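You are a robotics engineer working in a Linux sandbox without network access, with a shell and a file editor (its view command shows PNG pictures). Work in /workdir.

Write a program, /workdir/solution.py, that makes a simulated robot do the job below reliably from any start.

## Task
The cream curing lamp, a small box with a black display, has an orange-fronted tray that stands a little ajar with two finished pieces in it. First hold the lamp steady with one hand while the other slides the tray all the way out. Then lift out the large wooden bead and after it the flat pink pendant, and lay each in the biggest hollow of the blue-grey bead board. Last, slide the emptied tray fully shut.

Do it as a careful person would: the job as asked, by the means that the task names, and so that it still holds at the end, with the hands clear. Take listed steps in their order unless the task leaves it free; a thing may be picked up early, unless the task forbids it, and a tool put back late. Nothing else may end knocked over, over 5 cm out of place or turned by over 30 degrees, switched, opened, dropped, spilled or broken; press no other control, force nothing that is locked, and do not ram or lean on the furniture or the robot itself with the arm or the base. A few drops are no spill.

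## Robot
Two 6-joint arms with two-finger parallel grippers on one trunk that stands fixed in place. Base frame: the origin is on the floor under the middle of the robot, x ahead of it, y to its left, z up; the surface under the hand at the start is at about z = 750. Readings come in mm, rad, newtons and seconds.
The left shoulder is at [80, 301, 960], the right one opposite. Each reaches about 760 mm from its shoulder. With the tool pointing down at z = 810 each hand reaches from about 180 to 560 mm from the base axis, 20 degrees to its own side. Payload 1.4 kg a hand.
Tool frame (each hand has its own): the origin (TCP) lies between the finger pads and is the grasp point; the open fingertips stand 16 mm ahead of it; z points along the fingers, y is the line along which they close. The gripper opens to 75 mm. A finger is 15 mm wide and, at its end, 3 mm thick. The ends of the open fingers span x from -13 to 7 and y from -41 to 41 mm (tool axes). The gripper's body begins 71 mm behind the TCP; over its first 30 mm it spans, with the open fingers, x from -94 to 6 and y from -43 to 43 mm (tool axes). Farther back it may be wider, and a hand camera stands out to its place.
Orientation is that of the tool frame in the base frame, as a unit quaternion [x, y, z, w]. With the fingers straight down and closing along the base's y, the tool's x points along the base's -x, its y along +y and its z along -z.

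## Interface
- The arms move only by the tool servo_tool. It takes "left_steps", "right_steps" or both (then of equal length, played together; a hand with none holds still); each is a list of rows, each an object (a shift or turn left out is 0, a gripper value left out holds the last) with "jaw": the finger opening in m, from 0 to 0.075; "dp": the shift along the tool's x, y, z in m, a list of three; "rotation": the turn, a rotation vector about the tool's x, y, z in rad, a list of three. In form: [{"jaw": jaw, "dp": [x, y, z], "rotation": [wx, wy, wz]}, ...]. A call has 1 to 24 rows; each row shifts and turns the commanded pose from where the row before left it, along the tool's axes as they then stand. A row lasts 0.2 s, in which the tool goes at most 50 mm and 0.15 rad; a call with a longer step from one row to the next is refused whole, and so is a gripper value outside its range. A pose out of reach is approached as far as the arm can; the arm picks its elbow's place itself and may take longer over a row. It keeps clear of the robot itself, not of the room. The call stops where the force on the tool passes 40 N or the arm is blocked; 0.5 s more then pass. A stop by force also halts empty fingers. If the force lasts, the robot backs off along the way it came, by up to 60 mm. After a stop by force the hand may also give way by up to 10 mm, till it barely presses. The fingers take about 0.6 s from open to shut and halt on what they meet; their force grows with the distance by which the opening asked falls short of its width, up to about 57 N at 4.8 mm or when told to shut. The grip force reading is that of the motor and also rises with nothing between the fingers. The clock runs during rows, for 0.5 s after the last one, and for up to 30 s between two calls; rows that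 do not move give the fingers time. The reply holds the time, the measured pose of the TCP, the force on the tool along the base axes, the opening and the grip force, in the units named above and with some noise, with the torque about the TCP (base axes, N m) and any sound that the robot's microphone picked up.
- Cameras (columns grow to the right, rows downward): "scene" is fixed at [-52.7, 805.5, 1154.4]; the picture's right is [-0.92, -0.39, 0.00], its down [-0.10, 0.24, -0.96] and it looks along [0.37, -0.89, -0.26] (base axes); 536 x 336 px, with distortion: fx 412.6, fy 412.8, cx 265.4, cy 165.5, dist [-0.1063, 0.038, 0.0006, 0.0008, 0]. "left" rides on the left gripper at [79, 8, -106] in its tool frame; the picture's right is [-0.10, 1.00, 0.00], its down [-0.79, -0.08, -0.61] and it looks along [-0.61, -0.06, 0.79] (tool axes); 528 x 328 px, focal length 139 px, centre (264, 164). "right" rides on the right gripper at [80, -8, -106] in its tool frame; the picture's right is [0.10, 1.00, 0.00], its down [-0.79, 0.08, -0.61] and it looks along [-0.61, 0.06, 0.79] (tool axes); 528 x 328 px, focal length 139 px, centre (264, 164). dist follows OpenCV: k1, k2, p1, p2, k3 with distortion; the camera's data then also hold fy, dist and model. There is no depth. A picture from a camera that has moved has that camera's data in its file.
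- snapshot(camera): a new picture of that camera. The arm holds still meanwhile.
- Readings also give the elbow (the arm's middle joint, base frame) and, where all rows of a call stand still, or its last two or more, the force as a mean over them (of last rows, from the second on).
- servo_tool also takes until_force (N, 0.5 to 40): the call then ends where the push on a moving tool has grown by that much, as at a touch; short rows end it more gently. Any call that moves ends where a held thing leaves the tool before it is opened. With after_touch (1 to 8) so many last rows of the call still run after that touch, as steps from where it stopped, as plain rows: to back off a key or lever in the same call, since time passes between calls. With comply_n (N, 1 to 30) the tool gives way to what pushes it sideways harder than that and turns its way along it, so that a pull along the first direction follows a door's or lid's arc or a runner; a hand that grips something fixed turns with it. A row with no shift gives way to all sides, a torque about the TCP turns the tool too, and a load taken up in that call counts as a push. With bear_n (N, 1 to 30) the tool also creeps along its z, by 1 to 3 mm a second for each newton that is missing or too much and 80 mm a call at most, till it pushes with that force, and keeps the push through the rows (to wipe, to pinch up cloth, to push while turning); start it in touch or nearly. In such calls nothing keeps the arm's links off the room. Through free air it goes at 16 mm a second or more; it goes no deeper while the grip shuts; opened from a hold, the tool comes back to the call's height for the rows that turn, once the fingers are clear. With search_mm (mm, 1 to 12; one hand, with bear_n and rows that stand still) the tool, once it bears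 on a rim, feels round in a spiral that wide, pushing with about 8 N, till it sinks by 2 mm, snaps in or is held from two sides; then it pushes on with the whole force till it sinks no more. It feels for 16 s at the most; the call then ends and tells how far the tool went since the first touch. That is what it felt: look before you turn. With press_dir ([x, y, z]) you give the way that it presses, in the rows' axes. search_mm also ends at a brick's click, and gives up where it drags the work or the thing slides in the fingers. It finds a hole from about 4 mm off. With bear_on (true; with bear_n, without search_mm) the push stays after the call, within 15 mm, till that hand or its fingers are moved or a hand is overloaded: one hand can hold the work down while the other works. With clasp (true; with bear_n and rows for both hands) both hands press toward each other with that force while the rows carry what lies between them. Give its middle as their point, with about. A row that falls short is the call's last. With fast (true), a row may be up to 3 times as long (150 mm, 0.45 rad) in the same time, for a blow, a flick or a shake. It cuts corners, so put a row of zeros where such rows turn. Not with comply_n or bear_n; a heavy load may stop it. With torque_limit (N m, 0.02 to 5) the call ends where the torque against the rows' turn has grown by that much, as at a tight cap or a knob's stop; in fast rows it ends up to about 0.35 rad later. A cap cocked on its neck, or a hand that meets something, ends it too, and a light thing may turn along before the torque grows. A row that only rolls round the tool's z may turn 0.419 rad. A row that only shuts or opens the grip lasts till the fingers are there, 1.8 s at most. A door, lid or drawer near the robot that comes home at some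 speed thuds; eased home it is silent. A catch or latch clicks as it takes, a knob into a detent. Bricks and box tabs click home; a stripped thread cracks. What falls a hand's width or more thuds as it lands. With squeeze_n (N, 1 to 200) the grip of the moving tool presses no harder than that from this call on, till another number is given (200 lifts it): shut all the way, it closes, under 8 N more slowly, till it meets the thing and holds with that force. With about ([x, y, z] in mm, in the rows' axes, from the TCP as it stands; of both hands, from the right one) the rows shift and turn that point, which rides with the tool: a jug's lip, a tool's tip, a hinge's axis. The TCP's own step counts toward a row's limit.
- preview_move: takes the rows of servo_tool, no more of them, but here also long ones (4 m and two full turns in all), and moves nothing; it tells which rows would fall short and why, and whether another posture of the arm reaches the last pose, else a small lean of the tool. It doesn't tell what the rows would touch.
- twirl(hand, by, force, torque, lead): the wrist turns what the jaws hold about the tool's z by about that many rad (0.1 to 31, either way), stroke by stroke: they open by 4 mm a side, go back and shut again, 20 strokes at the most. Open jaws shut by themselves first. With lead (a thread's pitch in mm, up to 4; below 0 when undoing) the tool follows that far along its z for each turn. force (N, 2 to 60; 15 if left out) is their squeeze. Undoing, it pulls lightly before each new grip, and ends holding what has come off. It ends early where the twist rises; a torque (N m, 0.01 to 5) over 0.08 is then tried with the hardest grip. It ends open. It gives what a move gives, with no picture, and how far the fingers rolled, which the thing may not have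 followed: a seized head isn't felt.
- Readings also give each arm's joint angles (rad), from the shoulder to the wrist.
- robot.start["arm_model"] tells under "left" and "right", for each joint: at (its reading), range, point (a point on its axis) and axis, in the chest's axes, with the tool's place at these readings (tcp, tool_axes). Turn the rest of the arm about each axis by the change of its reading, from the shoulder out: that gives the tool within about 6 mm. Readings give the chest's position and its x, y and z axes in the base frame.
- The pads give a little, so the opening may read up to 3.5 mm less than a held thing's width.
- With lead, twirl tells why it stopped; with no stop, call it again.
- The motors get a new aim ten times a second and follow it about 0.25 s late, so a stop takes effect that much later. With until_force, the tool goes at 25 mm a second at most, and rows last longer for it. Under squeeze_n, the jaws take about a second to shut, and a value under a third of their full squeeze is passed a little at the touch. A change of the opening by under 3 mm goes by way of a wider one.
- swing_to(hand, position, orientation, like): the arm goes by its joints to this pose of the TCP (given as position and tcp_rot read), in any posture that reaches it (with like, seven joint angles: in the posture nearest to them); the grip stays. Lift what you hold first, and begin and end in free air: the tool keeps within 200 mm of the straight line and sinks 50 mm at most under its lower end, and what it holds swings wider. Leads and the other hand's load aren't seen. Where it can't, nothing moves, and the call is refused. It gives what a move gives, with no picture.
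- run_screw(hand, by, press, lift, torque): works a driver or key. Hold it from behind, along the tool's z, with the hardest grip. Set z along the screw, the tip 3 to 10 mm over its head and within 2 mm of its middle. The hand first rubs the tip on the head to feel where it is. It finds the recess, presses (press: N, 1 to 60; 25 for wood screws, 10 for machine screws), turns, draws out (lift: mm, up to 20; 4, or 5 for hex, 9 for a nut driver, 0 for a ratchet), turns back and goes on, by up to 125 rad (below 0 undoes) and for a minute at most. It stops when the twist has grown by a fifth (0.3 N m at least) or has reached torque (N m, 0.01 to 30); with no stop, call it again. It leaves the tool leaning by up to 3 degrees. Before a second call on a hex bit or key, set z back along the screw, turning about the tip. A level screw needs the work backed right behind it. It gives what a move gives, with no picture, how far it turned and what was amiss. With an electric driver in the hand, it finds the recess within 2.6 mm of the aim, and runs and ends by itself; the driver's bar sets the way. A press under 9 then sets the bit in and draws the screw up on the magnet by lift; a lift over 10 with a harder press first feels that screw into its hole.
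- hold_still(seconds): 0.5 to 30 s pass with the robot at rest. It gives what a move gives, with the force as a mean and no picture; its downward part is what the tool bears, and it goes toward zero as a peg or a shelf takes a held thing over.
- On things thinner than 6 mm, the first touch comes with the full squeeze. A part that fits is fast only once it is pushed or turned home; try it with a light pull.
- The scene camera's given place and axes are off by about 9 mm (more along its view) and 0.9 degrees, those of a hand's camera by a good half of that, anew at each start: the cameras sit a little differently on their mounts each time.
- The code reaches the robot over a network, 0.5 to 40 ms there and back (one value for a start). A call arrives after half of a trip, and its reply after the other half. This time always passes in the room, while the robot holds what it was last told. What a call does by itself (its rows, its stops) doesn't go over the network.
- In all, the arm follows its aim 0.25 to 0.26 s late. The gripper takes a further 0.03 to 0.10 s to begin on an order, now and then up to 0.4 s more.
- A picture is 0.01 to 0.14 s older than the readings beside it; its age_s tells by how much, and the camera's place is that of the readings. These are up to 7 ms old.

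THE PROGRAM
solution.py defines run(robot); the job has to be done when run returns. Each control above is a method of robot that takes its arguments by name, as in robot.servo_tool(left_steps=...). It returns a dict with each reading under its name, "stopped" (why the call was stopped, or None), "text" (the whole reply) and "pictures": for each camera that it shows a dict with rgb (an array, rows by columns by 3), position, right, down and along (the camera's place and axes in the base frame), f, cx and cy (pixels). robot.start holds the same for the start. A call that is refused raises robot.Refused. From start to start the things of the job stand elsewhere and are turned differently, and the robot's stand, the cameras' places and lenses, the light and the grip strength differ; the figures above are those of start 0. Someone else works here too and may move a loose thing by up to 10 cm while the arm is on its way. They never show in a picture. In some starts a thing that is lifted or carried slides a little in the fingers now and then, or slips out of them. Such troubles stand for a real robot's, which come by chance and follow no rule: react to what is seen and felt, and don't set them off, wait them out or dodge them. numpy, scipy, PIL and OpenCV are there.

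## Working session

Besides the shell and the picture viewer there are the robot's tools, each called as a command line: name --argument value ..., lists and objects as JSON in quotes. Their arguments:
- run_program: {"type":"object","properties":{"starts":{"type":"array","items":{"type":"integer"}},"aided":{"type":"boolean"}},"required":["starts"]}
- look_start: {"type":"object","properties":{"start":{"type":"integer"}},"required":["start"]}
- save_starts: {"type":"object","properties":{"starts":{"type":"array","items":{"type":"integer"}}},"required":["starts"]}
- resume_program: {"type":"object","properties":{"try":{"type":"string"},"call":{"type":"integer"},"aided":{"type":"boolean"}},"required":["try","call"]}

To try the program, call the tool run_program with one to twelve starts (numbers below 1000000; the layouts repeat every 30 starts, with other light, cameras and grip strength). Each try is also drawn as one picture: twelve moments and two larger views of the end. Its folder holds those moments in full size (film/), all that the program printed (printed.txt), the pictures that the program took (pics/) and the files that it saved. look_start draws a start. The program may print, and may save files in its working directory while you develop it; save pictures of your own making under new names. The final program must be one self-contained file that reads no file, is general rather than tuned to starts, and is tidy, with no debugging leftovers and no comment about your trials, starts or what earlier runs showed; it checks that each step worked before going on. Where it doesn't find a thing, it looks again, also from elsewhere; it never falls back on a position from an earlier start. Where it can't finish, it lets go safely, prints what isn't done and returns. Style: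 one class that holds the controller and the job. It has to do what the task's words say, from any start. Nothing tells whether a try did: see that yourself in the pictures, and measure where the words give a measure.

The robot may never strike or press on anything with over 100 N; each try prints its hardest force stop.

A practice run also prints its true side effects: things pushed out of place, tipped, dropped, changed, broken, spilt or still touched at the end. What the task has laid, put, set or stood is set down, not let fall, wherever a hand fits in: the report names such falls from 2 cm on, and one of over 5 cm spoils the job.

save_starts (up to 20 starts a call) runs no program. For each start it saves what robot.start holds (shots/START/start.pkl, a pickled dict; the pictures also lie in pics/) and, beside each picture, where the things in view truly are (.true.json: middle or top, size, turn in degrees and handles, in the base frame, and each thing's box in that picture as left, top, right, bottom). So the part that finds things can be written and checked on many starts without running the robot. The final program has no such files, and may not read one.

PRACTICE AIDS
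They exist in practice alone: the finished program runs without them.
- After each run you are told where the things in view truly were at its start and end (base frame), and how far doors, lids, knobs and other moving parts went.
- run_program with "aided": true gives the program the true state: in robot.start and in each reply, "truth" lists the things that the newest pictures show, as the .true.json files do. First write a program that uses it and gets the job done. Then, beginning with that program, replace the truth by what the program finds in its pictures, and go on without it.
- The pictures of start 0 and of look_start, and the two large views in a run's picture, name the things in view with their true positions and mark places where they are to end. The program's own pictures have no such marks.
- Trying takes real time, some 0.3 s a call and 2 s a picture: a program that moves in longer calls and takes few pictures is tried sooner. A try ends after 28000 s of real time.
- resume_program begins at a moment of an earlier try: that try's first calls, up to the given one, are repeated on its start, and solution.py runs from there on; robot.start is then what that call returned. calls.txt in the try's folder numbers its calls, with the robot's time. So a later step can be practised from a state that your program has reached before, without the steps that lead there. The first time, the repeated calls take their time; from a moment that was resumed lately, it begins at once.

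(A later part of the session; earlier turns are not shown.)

View /workdir/runs/069_start373/film.png

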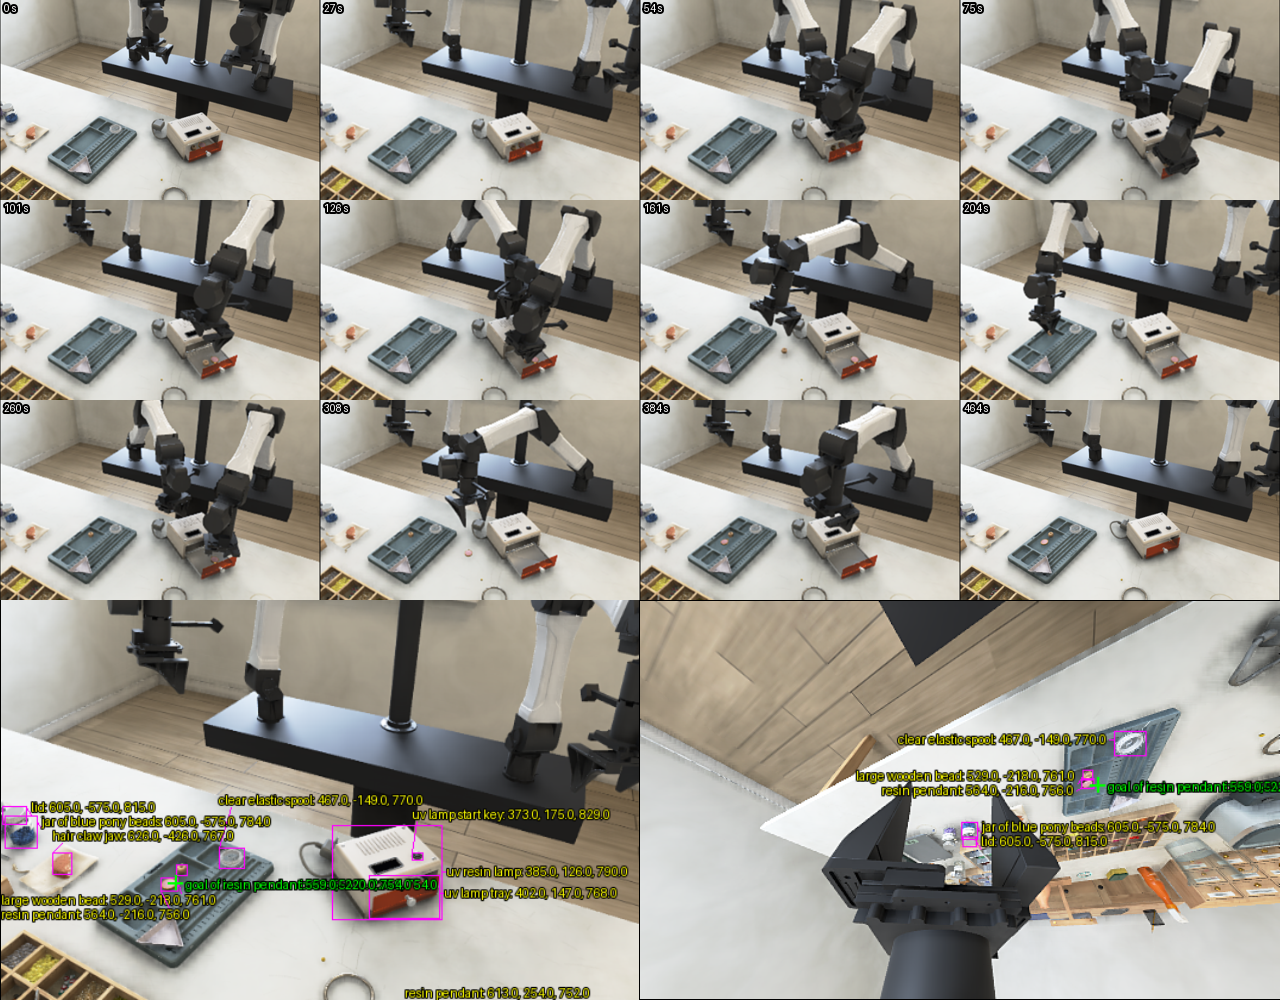

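View /workdir/runs/069_start379/film.png

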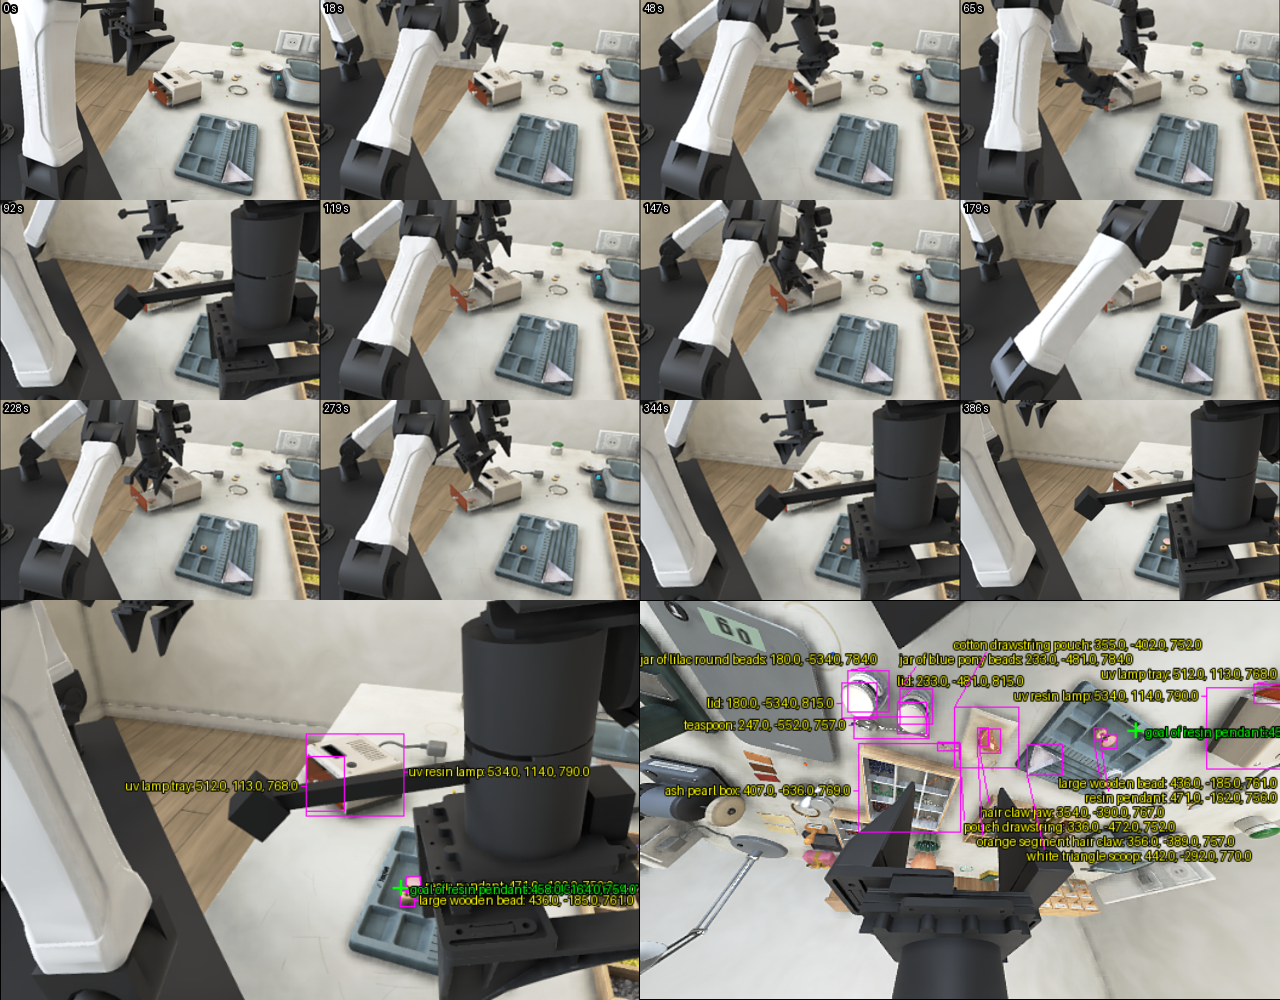

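run_program --starts '[380,381,382,383,384,385,386,387,388,389]'

```text
start 380: the program ran to its end; ended at 397 s after 200 calls; force stops 0; side effects: none; picture: runs/070_start380/film.png
truly, at the start (base frame, mm): uv resin lamp middle [330.0, -59.0, 790.0], turned 159.0 degrees; uv lamp tray middle [345.0, -20.0, 768.0], slid to 20.0 (shut 0.0, open 95.0); large wooden bead middle [366.0, -27.0, 771.0], turned 159.0 degrees; near bead board big well top [307.0, -316.0, 754.0], turned -34.0 degrees; resin pendant middle [329.0, -19.0, 766.0], turned 159.0 degrees; uv lamp start key middle [303.0, -17.0, 829.0], slid to -0.0 (shut 0.0, open 2.0); uv resin lamp plug middle [301.0, -185.0, 771.0], turned -125.0 degrees; uv resin lamp cord middle [313.0, -179.0, 774.0]; white triangle scoop middle [180.0, -336.0, 770.0], turned 172.0 degrees; near bead board middle [282.0, -353.0, 757.0], turned -34.0 degrees; clear elastic spool middle [354.0, -423.0, 770.0], turned -34.0 degrees; metal bangle middle [555.0, -117.0, 753.0], turned -135.0 degrees; resin pendant middle [613.0, -41.0, 752.0], turned -105.0 degrees; cleaner start key middle [660.0, -224.0, 801.0], slid to -0.0 (shut 0.0, open 2.0); resin pendant middle [645.0, -24.0, 752.0], turned -130.0 degrees
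truly, at the end (base frame, mm): uv resin lamp middle [330.0, -59.0, 790.0], turned 159.0 degrees; uv lamp tray middle [338.0, -38.0, 768.0], slid to -0.0 (shut 0.0, open 95.0); large wooden bead middle [333.0, -332.0, 761.0], turned 81.0 degrees; near bead board big well top [307.0, -316.0, 754.0], turned -34.0 degrees; resin pendant middle [298.0, -316.0, 756.0], turned -162.0 degrees; near bead board middle [282.0, -353.0, 757.0], turned -34.0 degrees; clear elastic spool middle [354.0, -423.0, 770.0], turned -34.0 degrees; white triangle scoop middle [180.0, -336.0, 770.0], turned 172.0 degrees; pouch drawstring middle [211.0, -540.0, 753.0]; hair claw jaw middle [142.0, -532.0, 767.0], turned to -0.0 degrees (shut 0.0, open 38.0); orange segment hair claw middle [144.0, -530.0, 757.0], turned -135.0 degrees; cotton drawstring pouch middle [143.0, -543.0, 752.0], its own corners [[133.0, -467.0, 756.0], [65.0, -538.0, 756.0], [144.0, -616.0, 750.0], [211.0, -556.0, 752.0]], 100% lying open; uv resin lamp plug middle [301.0, -185.0, 771.0], turned -125.0 degrees; uv resin lamp cord middle [313.0, -179.0, 774.0]; pouch drawstring middle [124.0, -614.0, 752.0]; long steel tweezers middle [530.0, -531.0, 780.0], turned 2.0 degrees
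truly, parts that move: uv lamp tray slides from 0 (shut) to 95 (open) mm: 20 at the start, -0 to 95 on the way, -0 at the end; uv lamp start key slides from 0 (shut) to 2 (open) mm: -0 at the start, -0 to -0 on the way, -0 at the end; cleaner start key slides from 0 (shut) to 2 (open) mm: -0 at the start, -0 to -0 on the way, -0 at the end; tweezer arm turns from 0 (shut) to 8 (open) degrees: -0 at the start, -0 to -0 on the way, -0 at the end; hair claw jaw turns from 0 (shut) to 38 (open) degrees: -0 at the start, -0 to -0 on the way, -0 at the end; cleaner lid turns from 0 (shut) to 102 (open) degrees: -0 at the start, -0 to -0 on the way, -0 at the end; dial turns from 0 (shut) to 355 (open) degrees: 0 at the start, 0 to 0 on the way, 0 at the end
The job is done.

start 381: the program ran to its end; ended at 272 s after 143 calls; force stops 0; side effects: none; picture: runs/070_start381/film.png
truly, at the start (base frame, mm): uv resin lamp middle [392.0, -22.0, 790.0], turned -11.0 degrees; uv lamp tray middle [384.0, -64.0, 768.0], slid to 20.0 (shut 0.0, open 95.0); large wooden bead middle [362.0, -60.0, 771.0], turned -10.0 degrees; near bead board big well top [638.0, -170.0, 754.0], turned -90.0 degrees; resin pendant middle [399.0, -61.0, 766.0], turned -10.0 degrees; uv lamp start key middle [426.0, -59.0, 829.0], slid to -0.0 (shut 0.0, open 2.0); uv resin lamp plug middle [436.0, 68.0, 771.0], turned -92.0 degrees; uv resin lamp cord middle [419.0, 66.0, 769.0]; white triangle scoop middle [550.0, -77.0, 770.0], turned 116.0 degrees; metal bangle middle [575.0, 210.0, 753.0], turned -90.0 degrees; clear elastic spool middle [576.0, -269.0, 770.0], turned -90.0 degrees; hair claw jaw middle [576.0, -376.0, 767.0], turned to -0.0 degrees (shut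 0.0, open 38.0); near bead board middle [593.0, -171.0, 757.0], turned -90.0 degrees; orange segment hair claw middle [577.0, -373.0, 757.0], turned -90.0 degrees; resin pendant middle [563.0, 305.0, 752.0], turned -60.0 degrees; cotton drawstring pouch middle [585.0, -383.0, 752.0], its own corners [[524.0, -336.0, 756.0], [526.0, -434.0, 756.0], [637.0, -434.0, 750.0], [642.0, -345.0, 752.0]], 100% lying open
truly, at the end (base frame, mm): uv resin lamp middle [392.0, -23.0, 790.0], turned -11.0 degrees; uv lamp tray middle [388.0, -44.0, 768.0], slid to 0.0 (shut 0.0, open 95.0); large wooden bead middle [637.0, -191.0, 761.0], turned 26.0 degrees; near bead board big well top [638.0, -170.0, 754.0], turned -90.0 degrees; resin pendant middle [644.0, -151.0, 756.0], turned -62.0 degrees; lid middle [555.0, -525.0, 815.0], turned -90.0 degrees; jar of blue pony beads middle [555.0, -525.0, 784.0], turned -90.0 degrees; lid middle [555.0, -600.0, 815.0], turned -90.0 degrees; hair claw jaw middle [576.0, -376.0, 767.0], turned to -0.0 degrees (shut 0.0, open 38.0); orange segment hair claw middle [577.0, -373.0, 757.0], turned -90.0 degrees; cotton drawstring pouch middle [585.0, -383.0, 752.0], its own corners [[524.0, -336.0, 756.0], [526.0, -434.0, 756.0], [637.0, -434.0, 750.0], [642.0, -345.0, 752.0]], 100% lying open; resin pendant middle [573.0, 339.0, 752.0], turned -85.0 degrees; jar of lilac round beads middle [555.0, -600.0, 784.0], turned -90.0 degrees; resin pendant middle [563.0, 305.0, 752.0], turned -60.0 degrees; clear elastic spool middle [576.0, -269.0, 770.0], turned -90.0 degrees; dial middle [560.0, 620.0, 798.0], turned to 0.0 degrees (shut 0.0, open 355.0)
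truly, parts that move: uv lamp tray slides from 0 (shut) to 95 (open) mm: 20 at the start, -0 to 95 on the way, 0 at the end; uv lamp start key slides from 0 (shut) to 2 (open) mm: -0 at the start, -0 to -0 on the way, -0 at the end; hair claw jaw turns from 0 (shut) to 38 (open) degrees: -0 at the start, -0 to -0 on the way, -0 at the end; dial turns from 0 (shut) to 355 (open) degrees: 0 at the start, 0 to 0 on the way, 0 at the end; cleaner start key slides from 0 (shut) to 2 (open) mm: -0 at the start, -0 to -0 on the way, -0 at the end
The job is done.

start 382: the program ran to its end; ended at 454 s after 206 calls; force stops 0; side effects: uv lamp plug tipped; uv lamp plug was pushed out of place; picture: runs/070_start382/film.png
truly, at the start (base frame, mm): uv resin lamp middle [277.0, -31.0, 790.0], turned 123.0 degrees; uv lamp tray middle [312.0, -8.0, 768.0], slid to 20.0 (shut 0.0, open 95.0); large wooden bead middle [324.0, -26.0, 771.0], turned 123.0 degrees; near bead board big well top [544.0, -188.0, 754.0], turned -95.0 degrees; resin pendant middle [300.0, 2.0, 766.0], turned 123.0 degrees; uv lamp start key middle [280.0, 19.0, 829.0], slid to -0.0 (shut 0.0, open 2.0); uv resin lamp plug middle [256.0, -159.0, 771.0], turned -89.0 degrees; uv resin lamp cord middle [270.0, -139.0, 772.0]; white triangle scoop middle [466.0, -86.0, 770.0], turned 111.0 degrees; near bead board middle [499.0, -184.0, 757.0], turned -95.0 degrees; clear elastic spool middle [472.0, -280.0, 770.0], turned -96.0 degrees; metal bangle middle [475.0, 210.0, 753.0], turned -90.0 degrees; hair claw jaw middle [476.0, -376.0, 767.0], turned to -0.0 degrees (shut 0.0, open 38.0); orange segment hair claw middle [477.0, -373.0, 757.0], turned -90.0 degrees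; resin pendant middle [463.0, 304.0, 752.0], turned -60.0 degrees; cotton drawstring pouch middle [485.0, -383.0, 752.0], its own corners [[424.0, -336.0, 756.0], [426.0, -434.0, 756.0], [537.0, -434.0, 750.0], [542.0, -345.0, 752.0]], 100% lying open
truly, at the end (base frame, mm): uv resin lamp middle [257.0, -45.0, 790.0], turned 130.0 degrees; uv lamp tray middle [289.0, -19.0, 768.0], slid to 18.9 (shut 0.0, open 95.0); large wooden bead middle [540.0, -170.0, 761.0], turned -120.0 degrees; near bead board big well top [544.0, -188.0, 754.0], turned -95.0 degrees; resin pendant middle [538.0, -207.0, 756.0], turned 23.0 degrees; lid middle [455.0, -525.0, 815.0], turned -90.0 degrees; jar of blue pony beads middle [455.0, -525.0, 784.0], turned -90.0 degrees; resin pendant middle [473.0, 339.0, 752.0], turned -85.0 degrees; resin pendant middle [463.0, 304.0, 752.0], turned -60.0 degrees; lid middle [455.0, -600.0, 815.0], turned -90.0 degrees; hair claw jaw middle [476.0, -376.0, 767.0], turned to -0.0 degrees (shut 0.0, open 38.0); orange segment hair claw middle [477.0, -373.0, 757.0], turned -90.0 degrees; cotton drawstring pouch middle [485.0, -383.0, 752.0], its own corners [[424.0, -336.0, 756.0], [426.0, -434.0, 756.0], [537.0, -434.0, 750.0], [542.0, -345.0, 752.0]], 100% lying open; jar of lilac round beads middle [455.0, -600.0, 784.0], turned -90.0 degrees; uv resin lamp plug middle [216.0, -156.0, 772.0], turned -157.0 degrees; clear elastic spool middle [472.0, -280.0, 770.0], turned -96.0 degrees
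truly, parts that move: uv lamp tray slides from 0 (shut) to 95 (open) mm: 20 at the start, 17.1 to 95 on the way, 18.9 at the end; uv lamp start key slides from 0 (shut) to 2 (open) mm: -0 at the start, -0 to -0 on the way, -0 at the end; hair claw jaw turns from 0 (shut) to 38 (open) degrees: -0 at the start, -0 to -0 on the way, -0 at the end; dial turns from 0 (shut) to 355 (open) degrees: 0 at the start, 0 to 0 on the way, 0 at the end; cleaner start key slides from 0 (shut) to 2 (open) mm: -0 at the start, -0 to -0 on the way, -0 at the end; tweezer arm turns from 0 (shut) to 8 (open) degrees: -0 at the start, -0 to -0 on the way, -0 at the end; cleaner lid turns from 0 (shut) to 102 (open) degrees: -0 at the start, -0 to -0 on the way, -0 at the end
Not done: shut the tray; see that the bead still lies in the big hollow; see that the pendant still lies in the big hollow.

start 383: the program ran to its end; ended at 459 s after 238 calls; force stops 0; side effects: none; picture: runs/070_start383/film.png
truly, at the start (base frame, mm): uv resin lamp middle [273.0, -35.0, 790.0], turned 118.0 degrees; uv lamp tray middle [310.0, -15.0, 768.0], slid to 20.0 (shut 0.0, open 95.0); large wooden bead middle [320.0, -35.0, 771.0], turned 118.0 degrees; near bead board big well top [218.0, -365.0, 754.0], turned -35.0 degrees; resin pendant middle [298.0, -5.0, 766.0], turned 118.0 degrees; uv lamp start key middle [280.0, 14.0, 829.0], slid to -0.0 (shut 0.0, open 2.0); uv resin lamp plug middle [194.0, -149.0, 771.0], turned -134.0 degrees; uv resin lamp cord middle [214.0, -148.0, 770.0]; clear elastic spool middle [263.0, -472.0, 770.0], turned -35.0 degrees; near bead board middle [192.0, -402.0, 757.0], turned -35.0 degrees; metal bangle middle [520.0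, -152.0, 753.0], turned -135.0 degrees; long steel tweezers middle [495.0, -566.0, 780.0], turned 2.0 degrees; grey bead strand middle [513.0, -525.0, 758.0]; pouch drawstring middle [176.0, -576.0, 753.0]; resin pendant middle [578.0, -76.0, 752.0], turned -105.0 degrees; tweezer arm middle [494.0, -577.0, 780.0], turned to -0.0 degrees (shut 0.0, open 8.0)
truly, at the end (base frame, mm): uv resin lamp middle [273.0, -35.0, 790.0], turned 118.0 degrees; uv lamp tray middle [292.0, -25.0, 768.0], slid to -0.0 (shut 0.0, open 95.0); large wooden bead middle [235.0, -379.0, 761.0], turned 136.0 degrees; near bead board big well top [218.0, -365.0, 754.0], turned -34.0 degrees; resin pendant middle [206.0, -351.0, 756.0], turned -26.0 degrees; clear elastic spool middle [263.0, -472.0, 770.0], turned -35.0 degrees; near bead board middle [192.0, -402.0, 757.0], turned -34.0 degrees; pouch drawstring middle [176.0, -576.0, 753.0]; hair claw jaw middle [107.0, -567.0, 767.0], turned to -0.0 degrees (shut 0.0, open 38.0); orange segment hair claw middle [109.0, -566.0, 757.0], turned -135.0 degrees; cotton drawstring pouch middle [108.0, -579.0, 752.0], its own corners [[98.0, -502.0, 756.0], [30.0, -573.0, 756.0], [108.0, -652.0, 750.0], [175.0, -592.0, 752.0]], 100% lying open; long steel tweezers middle [495.0, -566.0, 780.0], turned 2.0 degrees; uv resin lamp plug middle [194.0, -149.0, 771.0], turned -134.0 degrees; tweezer arm middle [494.0, -577.0, 780.0], turned to -0.0 degrees (shut 0.0, open 8.0); uv resin lamp cord middle [214.0, -148.0, 770.0]; pine bead tray middle [484.0, -574.0, 763.0], turned -135.0 degrees
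truly, parts that move: uv lamp tray slides from 0 (shut) to 95 (open) mm: 20 at the start, -0 to 95 on the way, -0 at the end; uv lamp start key slides from 0 (shut) to 2 (open) mm: -0 at the start, -0 to -0 on the way, -0 at the end; tweezer arm turns from 0 (shut) to 8 (open) degrees: -0 at the start, -0 to -0 on the way, -0 at the end; hair claw jaw turns from 0 (shut) to 38 (open) degrees: -0 at the start, -0 to -0 on the way, -0 at the end; cleaner lid turns from 0 (shut) to 102 (open) degrees: -0 at the start, -0 to -0 on the way, -0 at the end; cleaner start key slides from 0 (shut) to 2 (open) mm: -0 at the start, -0 to -0 on the way, -0 at the end; dial turns from 0 (shut) to 355 (open) degrees: 0 at the start, 0 to 0 on the way, 0 at the end
Trouble: the fingers missed the pendant.
Trouble: the right hand was stopped: stopped in row 10 (right hand): the held thing left the tool; the commanded pose is now the measured one.
Trouble: the pendant slipped out of the fingers.
Trouble: the fingers missed the pendant.
The job is done.

start 384: the program ran to its end; ended at 275 s after 153 calls; force stops 0; side effects: none; picture: runs/070_start384/film.png
truly, at the start (base frame, mm): uv resin lamp middle [312.0, 141.0, 790.0], turned -179.0 degrees; uv lamp tray middle [311.0, 183.0, 768.0], slid to 19.8 (shut 0.0, open 95.0); large wooden bead middle [333.0, 183.0, 771.0], turned -180.0 degrees; near bead board big well top [372.0, -129.0, 754.0], turned 106.0 degrees; resin pendant middle [296.0, 177.0, 766.0], turned -179.0 degrees; uv lamp start key middle [271.0, 170.0, 829.0], slid to -0.0 (shut 0.0, open 2.0); clear elastic spool middle [406.0, -18.0, 770.0], turned 105.0 degrees; uv resin lamp cord middle [393.0, 71.0, 762.0]; uv resin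 lamp plug middle [413.0, 91.0, 779.0], turned -98.0 degrees; near bead board middle [415.0, -117.0, 757.0], turned 106.0 degrees; resin pendant middle [463.0, 354.0, 752.0], turned -60.0 degrees; resin pendant middle [473.0, 389.0, 752.0], turned -85.0 degrees; metal bangle middle [475.0, 260.0, 753.0], turned -90.0 degrees; white triangle scoop middle [482.0, -196.0, 770.0], turned -48.0 degrees; cleaner start key middle [625.0, 258.0, 801.0], slid to -0.0 (shut 0.0, open 2.0); hair claw jaw middle [476.0, -326.0, 767.0], turned to -0.0 degrees (shut 0.0, open 38.0)
truly, at the end (base frame, mm): uv resin lamp middle [312.0, 141.0, 790.0], turned -179.0 degrees; uv lamp tray middle [312.0, 163.0, 768.0], slid to -0.0 (shut 0.0, open 95.0); large wooden bead middle [364.0, -99.0, 761.0], turned 113.0 degrees; near bead board big well top [372.0, -129.0, 754.0], turned 106.0 degrees; resin pendant middle [377.0, -138.0, 756.0], turned -163.0 degrees; lid middle [455.0, -475.0, 815.0], turned -90.0 degrees; uv lamp start key middle [271.0, 170.0, 829.0], slid to -0.0 (shut 0.0, open 2.0); lid middle [455.0, -550.0, 815.0], turned -90.0 degrees; jar of blue pony beads middle [455.0, -475.0, 784.0], turned -90.0 degrees; resin pendant middle [463.0, 354.0, 752.0], turned -60.0 degrees; resin pendant middle [473.0, 389.0, 752.0], turned -85.0 degrees; jar of lilac round beads middle [455.0, -550.0, 784.0], turned -90.0 degrees; hair claw jaw middle [476.0, -326.0, 767.0], turned to -0.0 degrees (shut 0.0, open 38.0); orange segment hair claw middle [477.0, -323.0, 757.0], turned -90.0 degrees; cotton drawstring pouch middle [485.0, -333.0, 752.0], its own corners [[424.0, -286.0, 756.0], [426.0, -384.0, 756.0], [537.0, -384.0, 750.0], [542.0, -295.0, 752.0]], 100% lying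 open; metal bangle middle [475.0, 260.0, 753.0], turned -90.0 degrees
truly, parts that move: uv lamp tray slides from 0 (shut) to 95 (open) mm: 19.8 at the start, -0 to 95 on the way, -0 at the end; uv lamp start key slides from 0 (shut) to 2 (open) mm: -0 at the start, -0 to -0 on the way, -0 at the end; cleaner start key slides from 0 (shut) to 2 (open) mm: -0 at the start, -0 to -0 on the way, -0 at the end; hair claw jaw turns from 0 (shut) to 38 (open) degrees: -0 at the start, -0 to -0 on the way, -0 at the end; dial turns from 0 (shut) to 355 (open) degrees: 0 at the start, 0 to 0 on the way, 0 at the end
The job is done.

start 385: the program ran to its end; ended at 488 s after 239 calls; force stops 0; side effects: none; picture: runs/070_start385/film.png
truly, at the start (base frame, mm): uv resin lamp middle [520.0, 123.0, 790.0], turned -118.0 degrees; uv lamp tray middle [483.0, 143.0, 768.0], slid to 20.0 (shut 0.0, open 95.0); large wooden bead middle [494.0, 162.0, 771.0], turned -118.0 degrees; near bead board big well top [596.0, -200.0, 754.0], turned -139.0 degrees; resin pendant middle [481.0, 127.0, 766.0], turned -118.0 degrees; uv lamp start key middle [475.0, 102.0, 829.0], slid to -0.0 (shut 0.0, open 2.0); clear elastic spool middle [481.0, -217.0, 770.0], turned -139.0 degrees; hair claw jaw middle [425.0, -320.0, 767.0], turned to -0.0 degrees (shut 0.0, open 38.0); near bead board middle [566.0, -166.0, 757.0], turned -139.0 degrees; orange segment hair claw middle [427.0, -318.0, 757.0], turned -135.0 degrees; cotton drawstring pouch middle [426.0, -331.0, 752.0], its own corners [[416.0, -254.0, 756.0], [348.0, -325.0, 756.0], [427.0, -404.0, 750.0], [494.0, -344.0, 752.0]], 100% lying open; lid middle [304.0, -410.0, 815.0], turned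 -135.0 degrees; white triangle scoop middle [609.0, -72.0, 770.0], turned 67.0 degrees; uv resin lamp plug middle [607.0, 53.0, 771.0], turned -133.0 degrees; jar of blue pony beads middle [304.0, -410.0, 784.0], turned -135.0 degrees; pouch drawstring middle [407.0, -401.0, 752.0]
truly, at the end (base frame, mm): uv resin lamp middle [520.0, 123.0, 790.0], turned -118.0 degrees; uv lamp tray middle [501.0, 133.0, 768.0], slid to -0.0 (shut 0.0, open 95.0); large wooden bead middle [575.0, -213.0, 761.0], turned -175.0 degrees; near bead board big well top [596.0, -200.0, 754.0], turned -139.0 degrees; resin pendant middle [615.0, -189.0, 756.0], turned -152.0 degrees; lid middle [251.0, -463.0, 815.0], turned -135.0 degrees; lid middle [304.0, -410.0, 815.0], turned -135.0 degrees; jar of lilac round beads middle [251.0, -463.0, 784.0], turned -135.0 degrees; jar of blue pony beads middle [304.0, -410.0, 784.0], turned -135.0 degrees; teaspoon middle [318.0, -481.0, 757.0], turned -131.0 degrees; pouch drawstring middle [407.0, -401.0, 752.0]; hair claw jaw middle [425.0, -320.0, 767.0], turned to -0.0 degrees (shut 0.0, open 38.0); cotton drawstring pouch middle [426.0, -331.0, 752.0], its own corners [[416.0, -254.0, 756.0], [348.0, -325.0, 756.0], [427.0, -404.0, 750.0], [494.0, -344.0, 752.0]], 100% lying open; orange segment hair claw middle [427.0, -318.0, 757.0], turned -135.0 degrees; kitchen scale middle [184.0, -629.0, 759.0], turned -135.0 degrees; kitchen scale tare button middle [84.0, -607.0, 769.0], slid to -0.0 (shut 0.0, open 2.0)
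truly, parts that move: uv lamp tray slides from 0 (shut) to 95 (open) mm: 20 at the start, -0 to 95 on the way, -0 at the end; uv lamp start key slides from 0 (shut) to 2 (open) mm: -0 at the start, -0 to -0 on the way, -0 at the end; hair claw jaw turns from 0 (shut) to 38 (open) degrees: -0 at the start, -0 to -0 on the way, -0 at the end; cleaner start key slides from 0 (shut) to 2 (open) mm: -0 at the start, -0 to -0 on the way, -0 at the end; tweezer arm turns from 0 (shut) to 8 (open) degrees: -0 at the start, -0 to -0 on the way, -0 at the end; kitchen scale tare button slides from 0 (shut) to 2 (open) mm: -0 at the start, -0 to -0 on the way, -0 at the end
Trouble: the right hand was stopped: stopped in row 9 (right hand): the held thing left the tool; the commanded pose is now the measured one.
Trouble: the pendant slipped out of the fingers.
The job is done.

start 386: the program ran to its end; ended at 331 s after 158 calls; force stops 0; side effects: none; picture: runs/070_start386/film.png
truly, at the start (base frame, mm): uv resin lamp middle [323.0, 236.0, 790.0], turned -3.0 degrees; uv lamp tray middle [321.0, 194.0, 768.0], slid to 20.0 (shut 0.0, open 95.0); large wooden bead middle [299.0, 195.0, 771.0], turned -3.0 degrees; near bead board big well top [459.0, -48.0, 754.0], turned 7.0 degrees; resin pendant middle [336.0, 198.0, 766.0], turned -3.0 degrees; uv lamp start key middle [361.0, 204.0, 829.0], slid to -0.0 (shut 0.0, open 2.0); white triangle scoop middle [376.0, -146.0, 770.0], turned -147.0 degrees; uv resin lamp plug middle [440.0, 320.0, 771.0], turned -90.0 degrees; uv resin lamp cord middle [324.0, 324.0, 768.0]; near bead board middle [464.0, -92.0, 757.0], turned 7.0 degrees; resin pendant middle [513.0, 354.0, 752.0],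 turned -60.0 degrees; metal bangle middle [525.0, 260.0, 753.0], turned -90.0 degrees; resin pendant middle [523.0, 389.0, 752.0], turned -85.0 degrees; clear elastic spool middle [564.0, -98.0, 770.0], turned 7.0 degrees; cleaner start key middle [675.0, 258.0, 801.0], slid to -0.0 (shut 0.0, open 2.0); hair claw jaw middle [526.0, -326.0, 767.0], turned to -0.0 degrees (shut 0.0, open 38.0)
truly, at the end (base frame, mm): uv resin lamp middle [323.0, 236.0, 790.0], turned -3.0 degrees; uv lamp tray middle [322.0, 214.0, 768.0], slid to -0.0 (shut 0.0, open 95.0); large wooden bead middle [427.0, -53.0, 761.0], turned 29.0 degrees; near bead board big well top [459.0, -48.0, 754.0], turned 7.0 degrees; resin pendant middle [466.0, -51.0, 756.0], turned -38.0 degrees; uv lamp start key middle [362.0, 204.0, 829.0], slid to -0.0 (shut 0.0, open 2.0); uv resin lamp plug middle [440.0, 320.0, 771.0], turned -90.0 degrees; lid middle [505.0, -475.0, 815.0], turned -90.0 degrees; lid middle [505.0, -550.0, 815.0], turned -90.0 degrees; resin pendant middle [513.0, 354.0, 752.0], turned -60.0 degrees; jar of blue pony beads middle [505.0, -475.0, 784.0], turned -90.0 degrees; resin pendant middle [523.0, 389.0, 752.0], turned -85.0 degrees; jar of lilac round beads middle [505.0, -550.0, 784.0], turned -90.0 degrees; white triangle scoop middle [376.0, -146.0, 770.0], turned -147.0 degrees; hair claw jaw middle [526.0, -326.0, 767.0], turned to -0.0 degrees (shut 0.0, open 38.0); metal bangle middle [525.0, 260.0, 753.0], turned -90.0 degrees
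truly, parts that move: uv lamp tray slides from 0 (shut) to 95 (open) mm: 20 at the start, -0 to 95 on the way, -0 at the end; uv lamp start key slides from 0 (shut) to 2 (open) mm: -0 at the start, -0 to -0 on the way, -0 at the end; cleaner start key slides from 0 (shut) to 2 (open) mm: -0 at the start, -0 to -0 on the way, -0 at the end; hair claw jaw turns from 0 (shut) to 38 (open) degrees: -0 at the start, -0 to -0 on the way, -0 at the end; dial turns from 0 (shut) to 355 (open) degrees: 0 at the start, 0 to 0 on the way, 0 at the end; cleaner lid turns from 0 (shut) to 102 (open) degrees: -0 at the start, -0 to -0 on the way, -0 at the end
The job is done.

start 387: the program ran to its end; ended at 448 s after 224 calls; force stops 0; side effects: none; picture: runs/070_start387/film.png
truly, at the start (base frame, mm): uv resin lamp middle [322.0, -11.0, 790.0], turned 153.0 degrees; uv lamp tray middle [341.0, 27.0, 768.0], slid to 20.0 (shut 0.0, open 95.0); large wooden bead middle [361.0, 17.0, 771.0], turned 153.0 degrees; near bead board big well top [274.0, -395.0, 754.0], turned -180.0 degrees; resin pendant middle [325.0, 29.0, 766.0], turned 153.0 degrees; uv lamp start key middle [300.0, 34.0, 829.0], slid to -0.0 (shut 0.0, open 2.0); uv resin lamp plug middle [281.0, -137.0, 771.0], turned -134.0 degrees; uv resin lamp cord middle [303.0, -133.0, 770.0]; white triangle scoop middle [368.0, -307.0, 770.0], turned 26.0 degrees; near bead board middle [274.0, -350.0, 757.0], turned -180.0 degrees; clear elastic spool middle [175.0, -332.0, 770.0], turned 180.0 degrees; metal bangle middle [555.0, -117.0, 753.0], turned -135.0 degrees; cleaner start key middle [660.0, -224.0, 801.0], slid to -0.0 (shut 0.0, open 2.0); resin pendant middle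 [613.0, -41.0, 752.0], turned -105.0 degrees; pouch drawstring middle [211.0, -540.0, 753.0]; long steel tweezers middle [530.0, -531.0, 780.0], turned 2.0 degrees
truly, at the end (base frame, mm): uv resin lamp middle [322.0, -11.0, 790.0], turned 153.0 degrees; uv lamp tray middle [332.0, 9.0, 768.0], slid to -0.0 (shut 0.0, open 95.0); large wooden bead middle [294.0, -392.0, 761.0], turned -8.0 degrees; near bead board big well top [274.0, -395.0, 754.0], turned -180.0 degrees; resin pendant middle [259.0, -397.0, 756.0], turned -98.0 degrees; near bead board middle [274.0, -350.0, 757.0], turned -180.0 degrees; clear elastic spool middle [176.0, -332.0, 770.0], turned 180.0 degrees; pouch drawstring middle [211.0, -540.0, 753.0]; white triangle scoop middle [368.0, -307.0, 770.0], turned 26.0 degrees; hair claw jaw middle [142.0, -532.0, 767.0], turned to -0.0 degrees (shut 0.0, open 38.0); orange segment hair claw middle [144.0, -530.0, 757.0], turned -135.0 degrees; cotton drawstring pouch middle [143.0, -543.0, 752.0], its own corners [[133.0, -467.0, 756.0], [65.0, -538.0, 756.0], [144.0, -616.0, 750.0], [211.0, -557.0, 752.0]], 100% lying open; pouch drawstring middle [124.0, -614.0, 752.0]; uv resin lamp plug middle [281.0, -137.0, 771.0], turned -134.0 degrees; long steel tweezers middle [530.0, -531.0, 780.0], turned 2.0 degrees; brown bead strand middle [177.0, -673.0, 760.0]
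truly, parts that move: uv lamp tray slides from 0 (shut) to 95 (open) mm: 20 at the start, -0 to 95 on the way, -0 at the end; uv lamp start key slides from 0 (shut) to 2 (open) mm: -0 at the start, -0 to -0 on the way, -0 at the end; cleaner start key slides from 0 (shut) to 2 (open) mm: -0 at the start, -0 to -0 on the way, -0 at the end; tweezer arm turns from 0 (shut) to 8 (open) degrees: -0 at the start, -0 to -0 on the way, -0 at the end; hair claw jaw turns from 0 (shut) to 38 (open) degrees: -0 at the start, -0 to -0 on the way, -0 at the end; dial turns from 0 (shut) to 355 (open) degrees: 0 at the start, 0 to 0 on the way, 0 at the end; cleaner lid turns from 0 (shut) to 102 (open) degrees: -0 at the start, -0 to -0 on the way, -0 at the end
Trouble: the pendant is no longer where it was.
The job is done.

start 388: the program ran to its end; ended at 330 s after 159 calls; force stops 0; side effects: none; picture: runs/070_start388/film.png
truly, at the start (base frame, mm): uv resin lamp middle [551.0, 69.0, 790.0], turned -111.0 degrees; uv lamp tray middle [512.0, 84.0, 768.0], slid to 20.0 (shut 0.0, open 95.0); large wooden bead middle [519.0, 104.0, 771.0], turned -111.0 degrees; near bead board big well top [464.0, -188.0, 754.0], turned -49.0 degrees; resin pendant middle [511.0, 68.0, 766.0], turned -111.0 degrees; white triangle scoop middle [337.0, -174.0, 770.0], turned 157.0 degrees; near bead board middle [431.0, -217.0, 757.0], turned -49.0 degrees; uv lamp start key middle [508.0, 42.0, 829.0], slid to -0.0 (shut 0.0, open 2.0); clear elastic spool middle [482.0, -303.0, 770.0], turned -49.0 degrees; hair claw jaw middle [354.0, -390.0, 767.0], turned to -0.0 degrees (shut 0.0, open 38.0); orange segment hair claw middle [356.0, -389.0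, 757.0], turned -135.0 degrees; cotton drawstring pouch middle [355.0, -402.0, 752.0], its own corners [[346.0, -325.0, 756.0], [277.0, -396.0, 756.0], [356.0, -475.0, 750.0], [423.0, -415.0, 752.0]], 100% lying open; lid middle [233.0, -481.0, 815.0], turned -135.0 degrees; jar of blue pony beads middle [233.0, -481.0, 784.0], turned -135.0 degrees; pouch drawstring middle [336.0, -472.0, 752.0]; lid middle [180.0, -534.0, 815.0], turned -135.0 degrees
truly, at the end (base frame, mm): uv resin lamp middle [551.0, 69.0, 790.0], turned -111.0 degrees; uv lamp tray middle [530.0, 77.0, 768.0], slid to -0.0 (shut 0.0, open 95.0); large wooden bead middle [443.0, -164.0, 761.0], turned -37.0 degrees; near bead board big well top [464.0, -188.0, 754.0], turned -49.0 degrees; resin pendant middle [477.0, -203.0, 756.0], turned -96.0 degrees; lid middle [233.0, -481.0, 815.0], turned -135.0 degrees; jar of blue pony beads middle [233.0, -481.0, 784.0], turned -135.0 degrees; lid middle [180.0, -534.0, 815.0], turned -135.0 degrees; hair claw jaw middle [354.0, -390.0, 767.0], turned to -0.0 degrees (shut 0.0, open 38.0); cotton drawstring pouch middle [355.0, -402.0, 752.0], its own corners [[346.0, -325.0, 756.0], [277.0, -396.0, 756.0], [356.0, -475.0, 750.0], [423.0, -415.0, 752.0]], 100% lying open; orange segment hair claw middle [356.0, -389.0, 757.0], turned -135.0 degrees; pouch drawstring middle [336.0, -472.0, 752.0]; jar of lilac round beads middle [180.0, -534.0, 784.0], turned -135.0 degrees; teaspoon middle [248.0, -551.0, 757.0], turned -131.0 degrees; clear elastic spool middle [482.0, -303.0, 770.0], turned -49.0 degrees; white triangle scoop middle [337.0, -174.0, 770.0], turned 157.0 degrees
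truly, parts that move: uv lamp tray slides from 0 (shut) to 95 (open) mm: 20 at the start, -0 to 95 on the way, -0 at the end; uv lamp start key slides from 0 (shut) to 2 (open) mm: -0 at the start, -0 to -0 on the way, -0 at the end; hair claw jaw turns from 0 (shut) to 38 (open) degrees: -0 at the start, -0 to -0 on the way, -0 at the end; tweezer arm turns from 0 (shut) to 8 (open) degrees: -0 at the start, -0 to -0 on the way, -0 at the end; cleaner start key slides from 0 (shut) to 2 (open) mm: -0 at the start, -0 to -0 on the way, -0 at the end; cleaner lid turns from 0 (shut) to 102 (open) degrees: -0 at the start, -0 to -0 on the way, -0 at the end
The job is done.

start 389: the program ran to its end; ended at 276 s after 136 calls; force stops 0; side effects: none; picture: runs/070_start389/film.png
truly, at the start (base frame, mm): uv resin lamp middle [345.0, 155.0, 790.0], turned 10.0 degrees; uv lamp tray middle [353.0, 114.0, 768.0], slid to 20.0 (shut 0.0, open 95.0); large wooden bead middle [331.0, 110.0, 771.0], turned 11.0 degrees; near bead board big well top [497.0, -103.0, 754.0], turned -164.0 degrees; resin pendant middle [367.0, 122.0, 766.0], turned 11.0 degrees; uv lamp start key middle [390.0, 133.0, 829.0], slid to -0.0 (shut 0.0, open 2.0); clear elastic spool middle [386.0, -69.0, 770.0], turned -164.0 degrees; uv resin lamp plug middle [337.0, 266.0, 771.0], turned -100.0 degrees; uv resin lamp cord middle [317.0, 261.0, 766.0]; near bead board middle [485.0, -60.0, 757.0], turned -164.0 degrees; metal bangle middle [525.0, 310.0, 753.0], turned -90.0 degrees; resin pendant middle [513.0, 404.0, 752.0], turned -60.0 degrees; white triangle scoop middle [564.0, 7.0, 770.0], turned 42.0 degrees; resin pendant middle [523.0, 439.0,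 752.0], turned -85.0 degrees; hair claw jaw middle [526.0, -276.0, 767.0], turned to -0.0 degrees (shut 0.0, open 38.0); cleaner start key middle [675.0, 308.0, 801.0], slid to -0.0 (shut 0.0, open 2.0)
truly, at the end (base frame, mm): uv resin lamp middle [345.0, 155.0, 790.0], turned 10.0 degrees; uv lamp tray middle [349.0, 133.0, 768.0], slid to -0.0 (shut 0.0, open 95.0); large wooden bead middle [472.0, -123.0, 761.0], turned 15.0 degrees; near bead board big well top [503.0, -114.0, 754.0], turned -163.0 degrees; resin pendant middle [509.0, -108.0, 756.0], turned -63.0 degrees; uv resin lamp plug middle [337.0, 266.0, 771.0], turned -100.0 degrees; uv resin lamp cord middle [317.0, 261.0, 766.0]; lid middle [505.0, -425.0, 815.0], turned -90.0 degrees; lid middle [505.0, -500.0, 815.0], turned -90.0 degrees; jar of blue pony beads middle [505.0, -425.0, 784.0], turned -90.0 degrees; jar of lilac round beads middle [505.0, -500.0, 784.0], turned -90.0 degrees; resin pendant middle [513.0, 404.0, 752.0], turned -60.0 degrees; uv lamp start key middle [390.0, 133.0, 829.0], slid to -0.0 (shut 0.0, open 2.0); resin pendant middle [523.0, 439.0, 752.0], turned -85.0 degrees; hair claw jaw middle [526.0, -276.0, 767.0], turned to -0.0 degrees (shut 0.0, open 38.0); metal bangle middle [525.0, 310.0, 753.0], turned -90.0 degrees
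truly, parts that move: uv lamp tray slides from 0 (shut) to 95 (open) mm: 20 at the start, -0 to 95 on the way, -0 at the end; uv lamp start key slides from 0 (shut) to 2 (open) mm: -0 at the start, -0 to -0 on the way, -0 at the end; hair claw jaw turns from 0 (shut) to 38 (open) degrees: -0 at the start, -0 to -0 on the way, -0 at the end; cleaner start key slides from 0 (shut) to 2 (open) mm: -0 at the start, -0 to -0 on the way, -0 at the end; dial turns from 0 (shut) to 355 (open) degrees: 0 at the start, 0 to 0 on the way, 0 at the end
The job is done.
```

View /workdir/runs/070_start389/film.png

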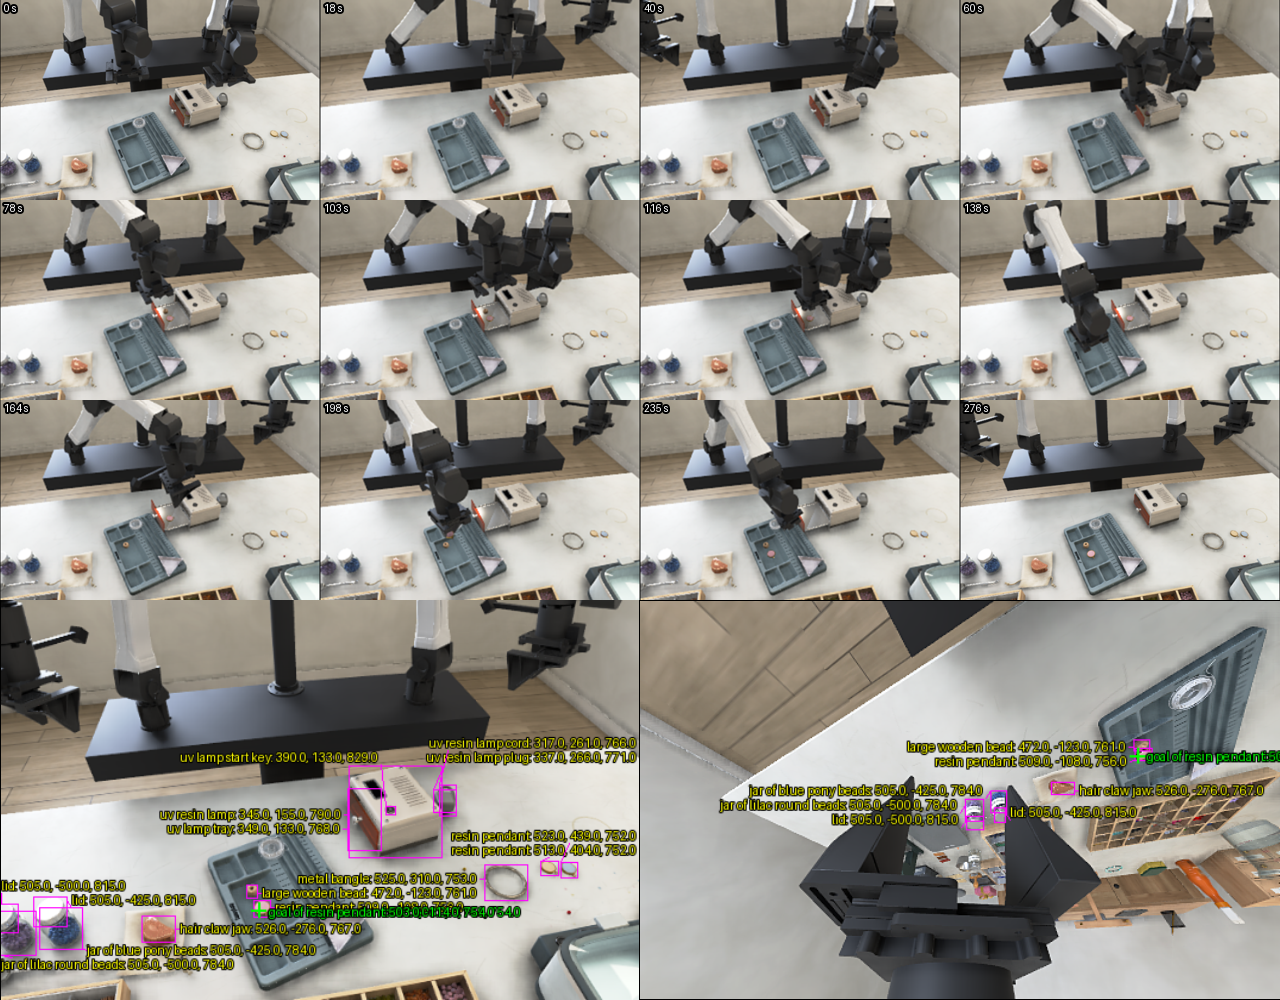

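View /workdir/runs/070_start382/film.png

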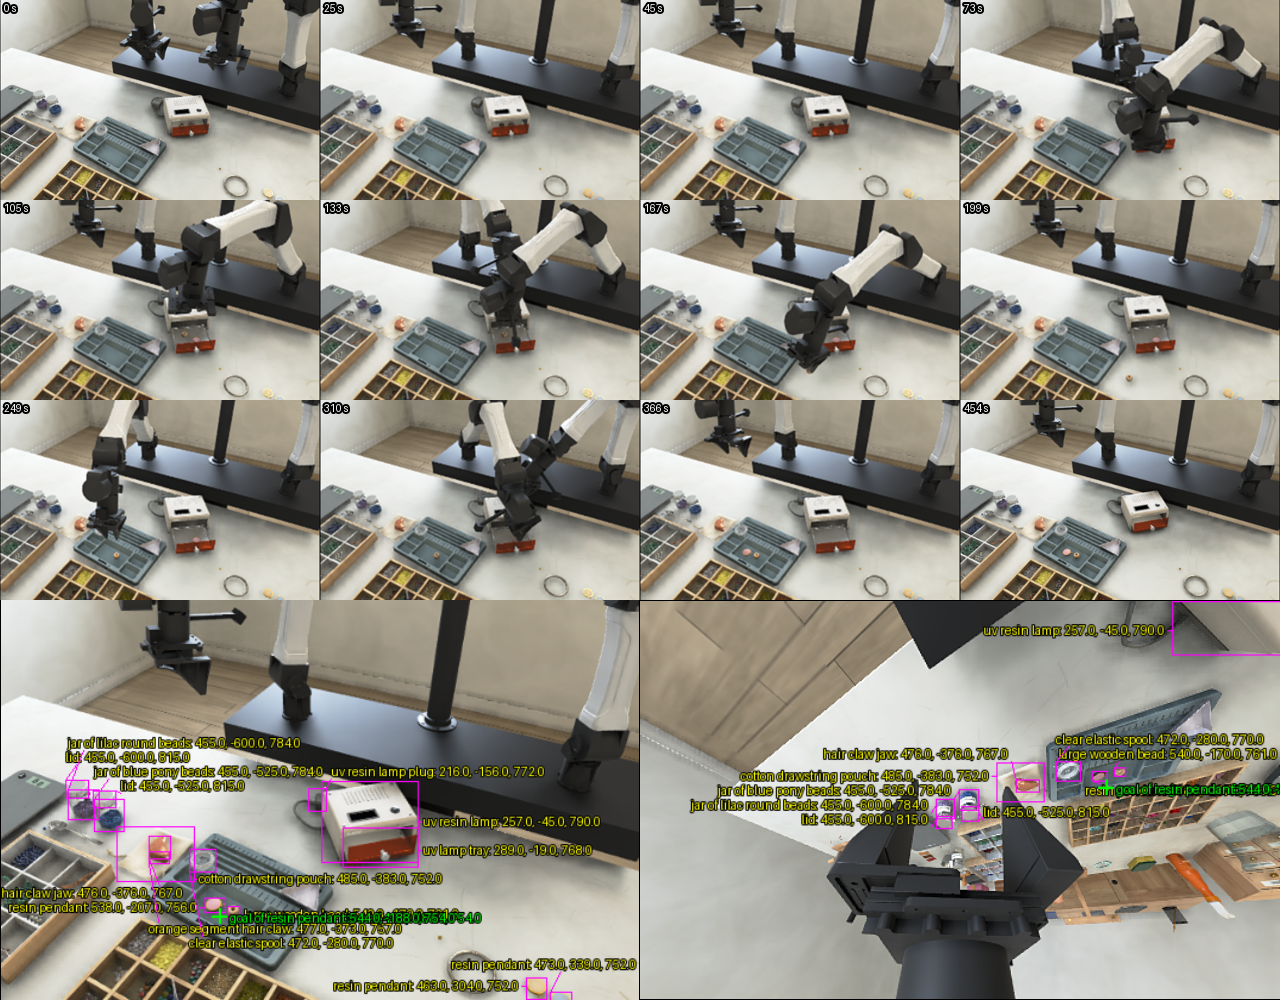

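```bash
cd /workdir; cmp solution.py runs/070_start389/solution.py && echo "same as the last run"; grep -nEi "DEV|truth|self\.say|note2|note4|open\(|pickle|trial run|start [0-9]|layout|earlier run|todo" solution.py; grep -n "^class \|^def run\|^import\|^from" solution.py; grep -c print solution.py; python3 -m pyflakes solution.py 2>/dev/null; grep -h "slipped\|missed" runs/06[79]_*/printed.txt runs/070_*/printed.txt | sort | uniq -c; grep -l slipped runs/06[79]_*/printed.txt runs/070_*/printed.txt
```

```text
same as the last run
7:from types import SimpleNamespace
9:import cv2
10:import numpy as np
11:from scipy.ndimage import gaussian_filter1d, map_coordinates
12:from scipy.spatial.transform import Rotation
590:class TrayJob:
1666:def run(robot):
3
      1 Trouble: the bead slipped out of the fingers.
      2 Trouble: the fingers missed the pendant.
      4 Trouble: the pendant slipped out of the fingers.
runs/067_start360/printed.txt
runs/067_start363/printed.txt
runs/067_start367/printed.txt
runs/070_start383/printed.txt
runs/070_start385/printed.txt
```

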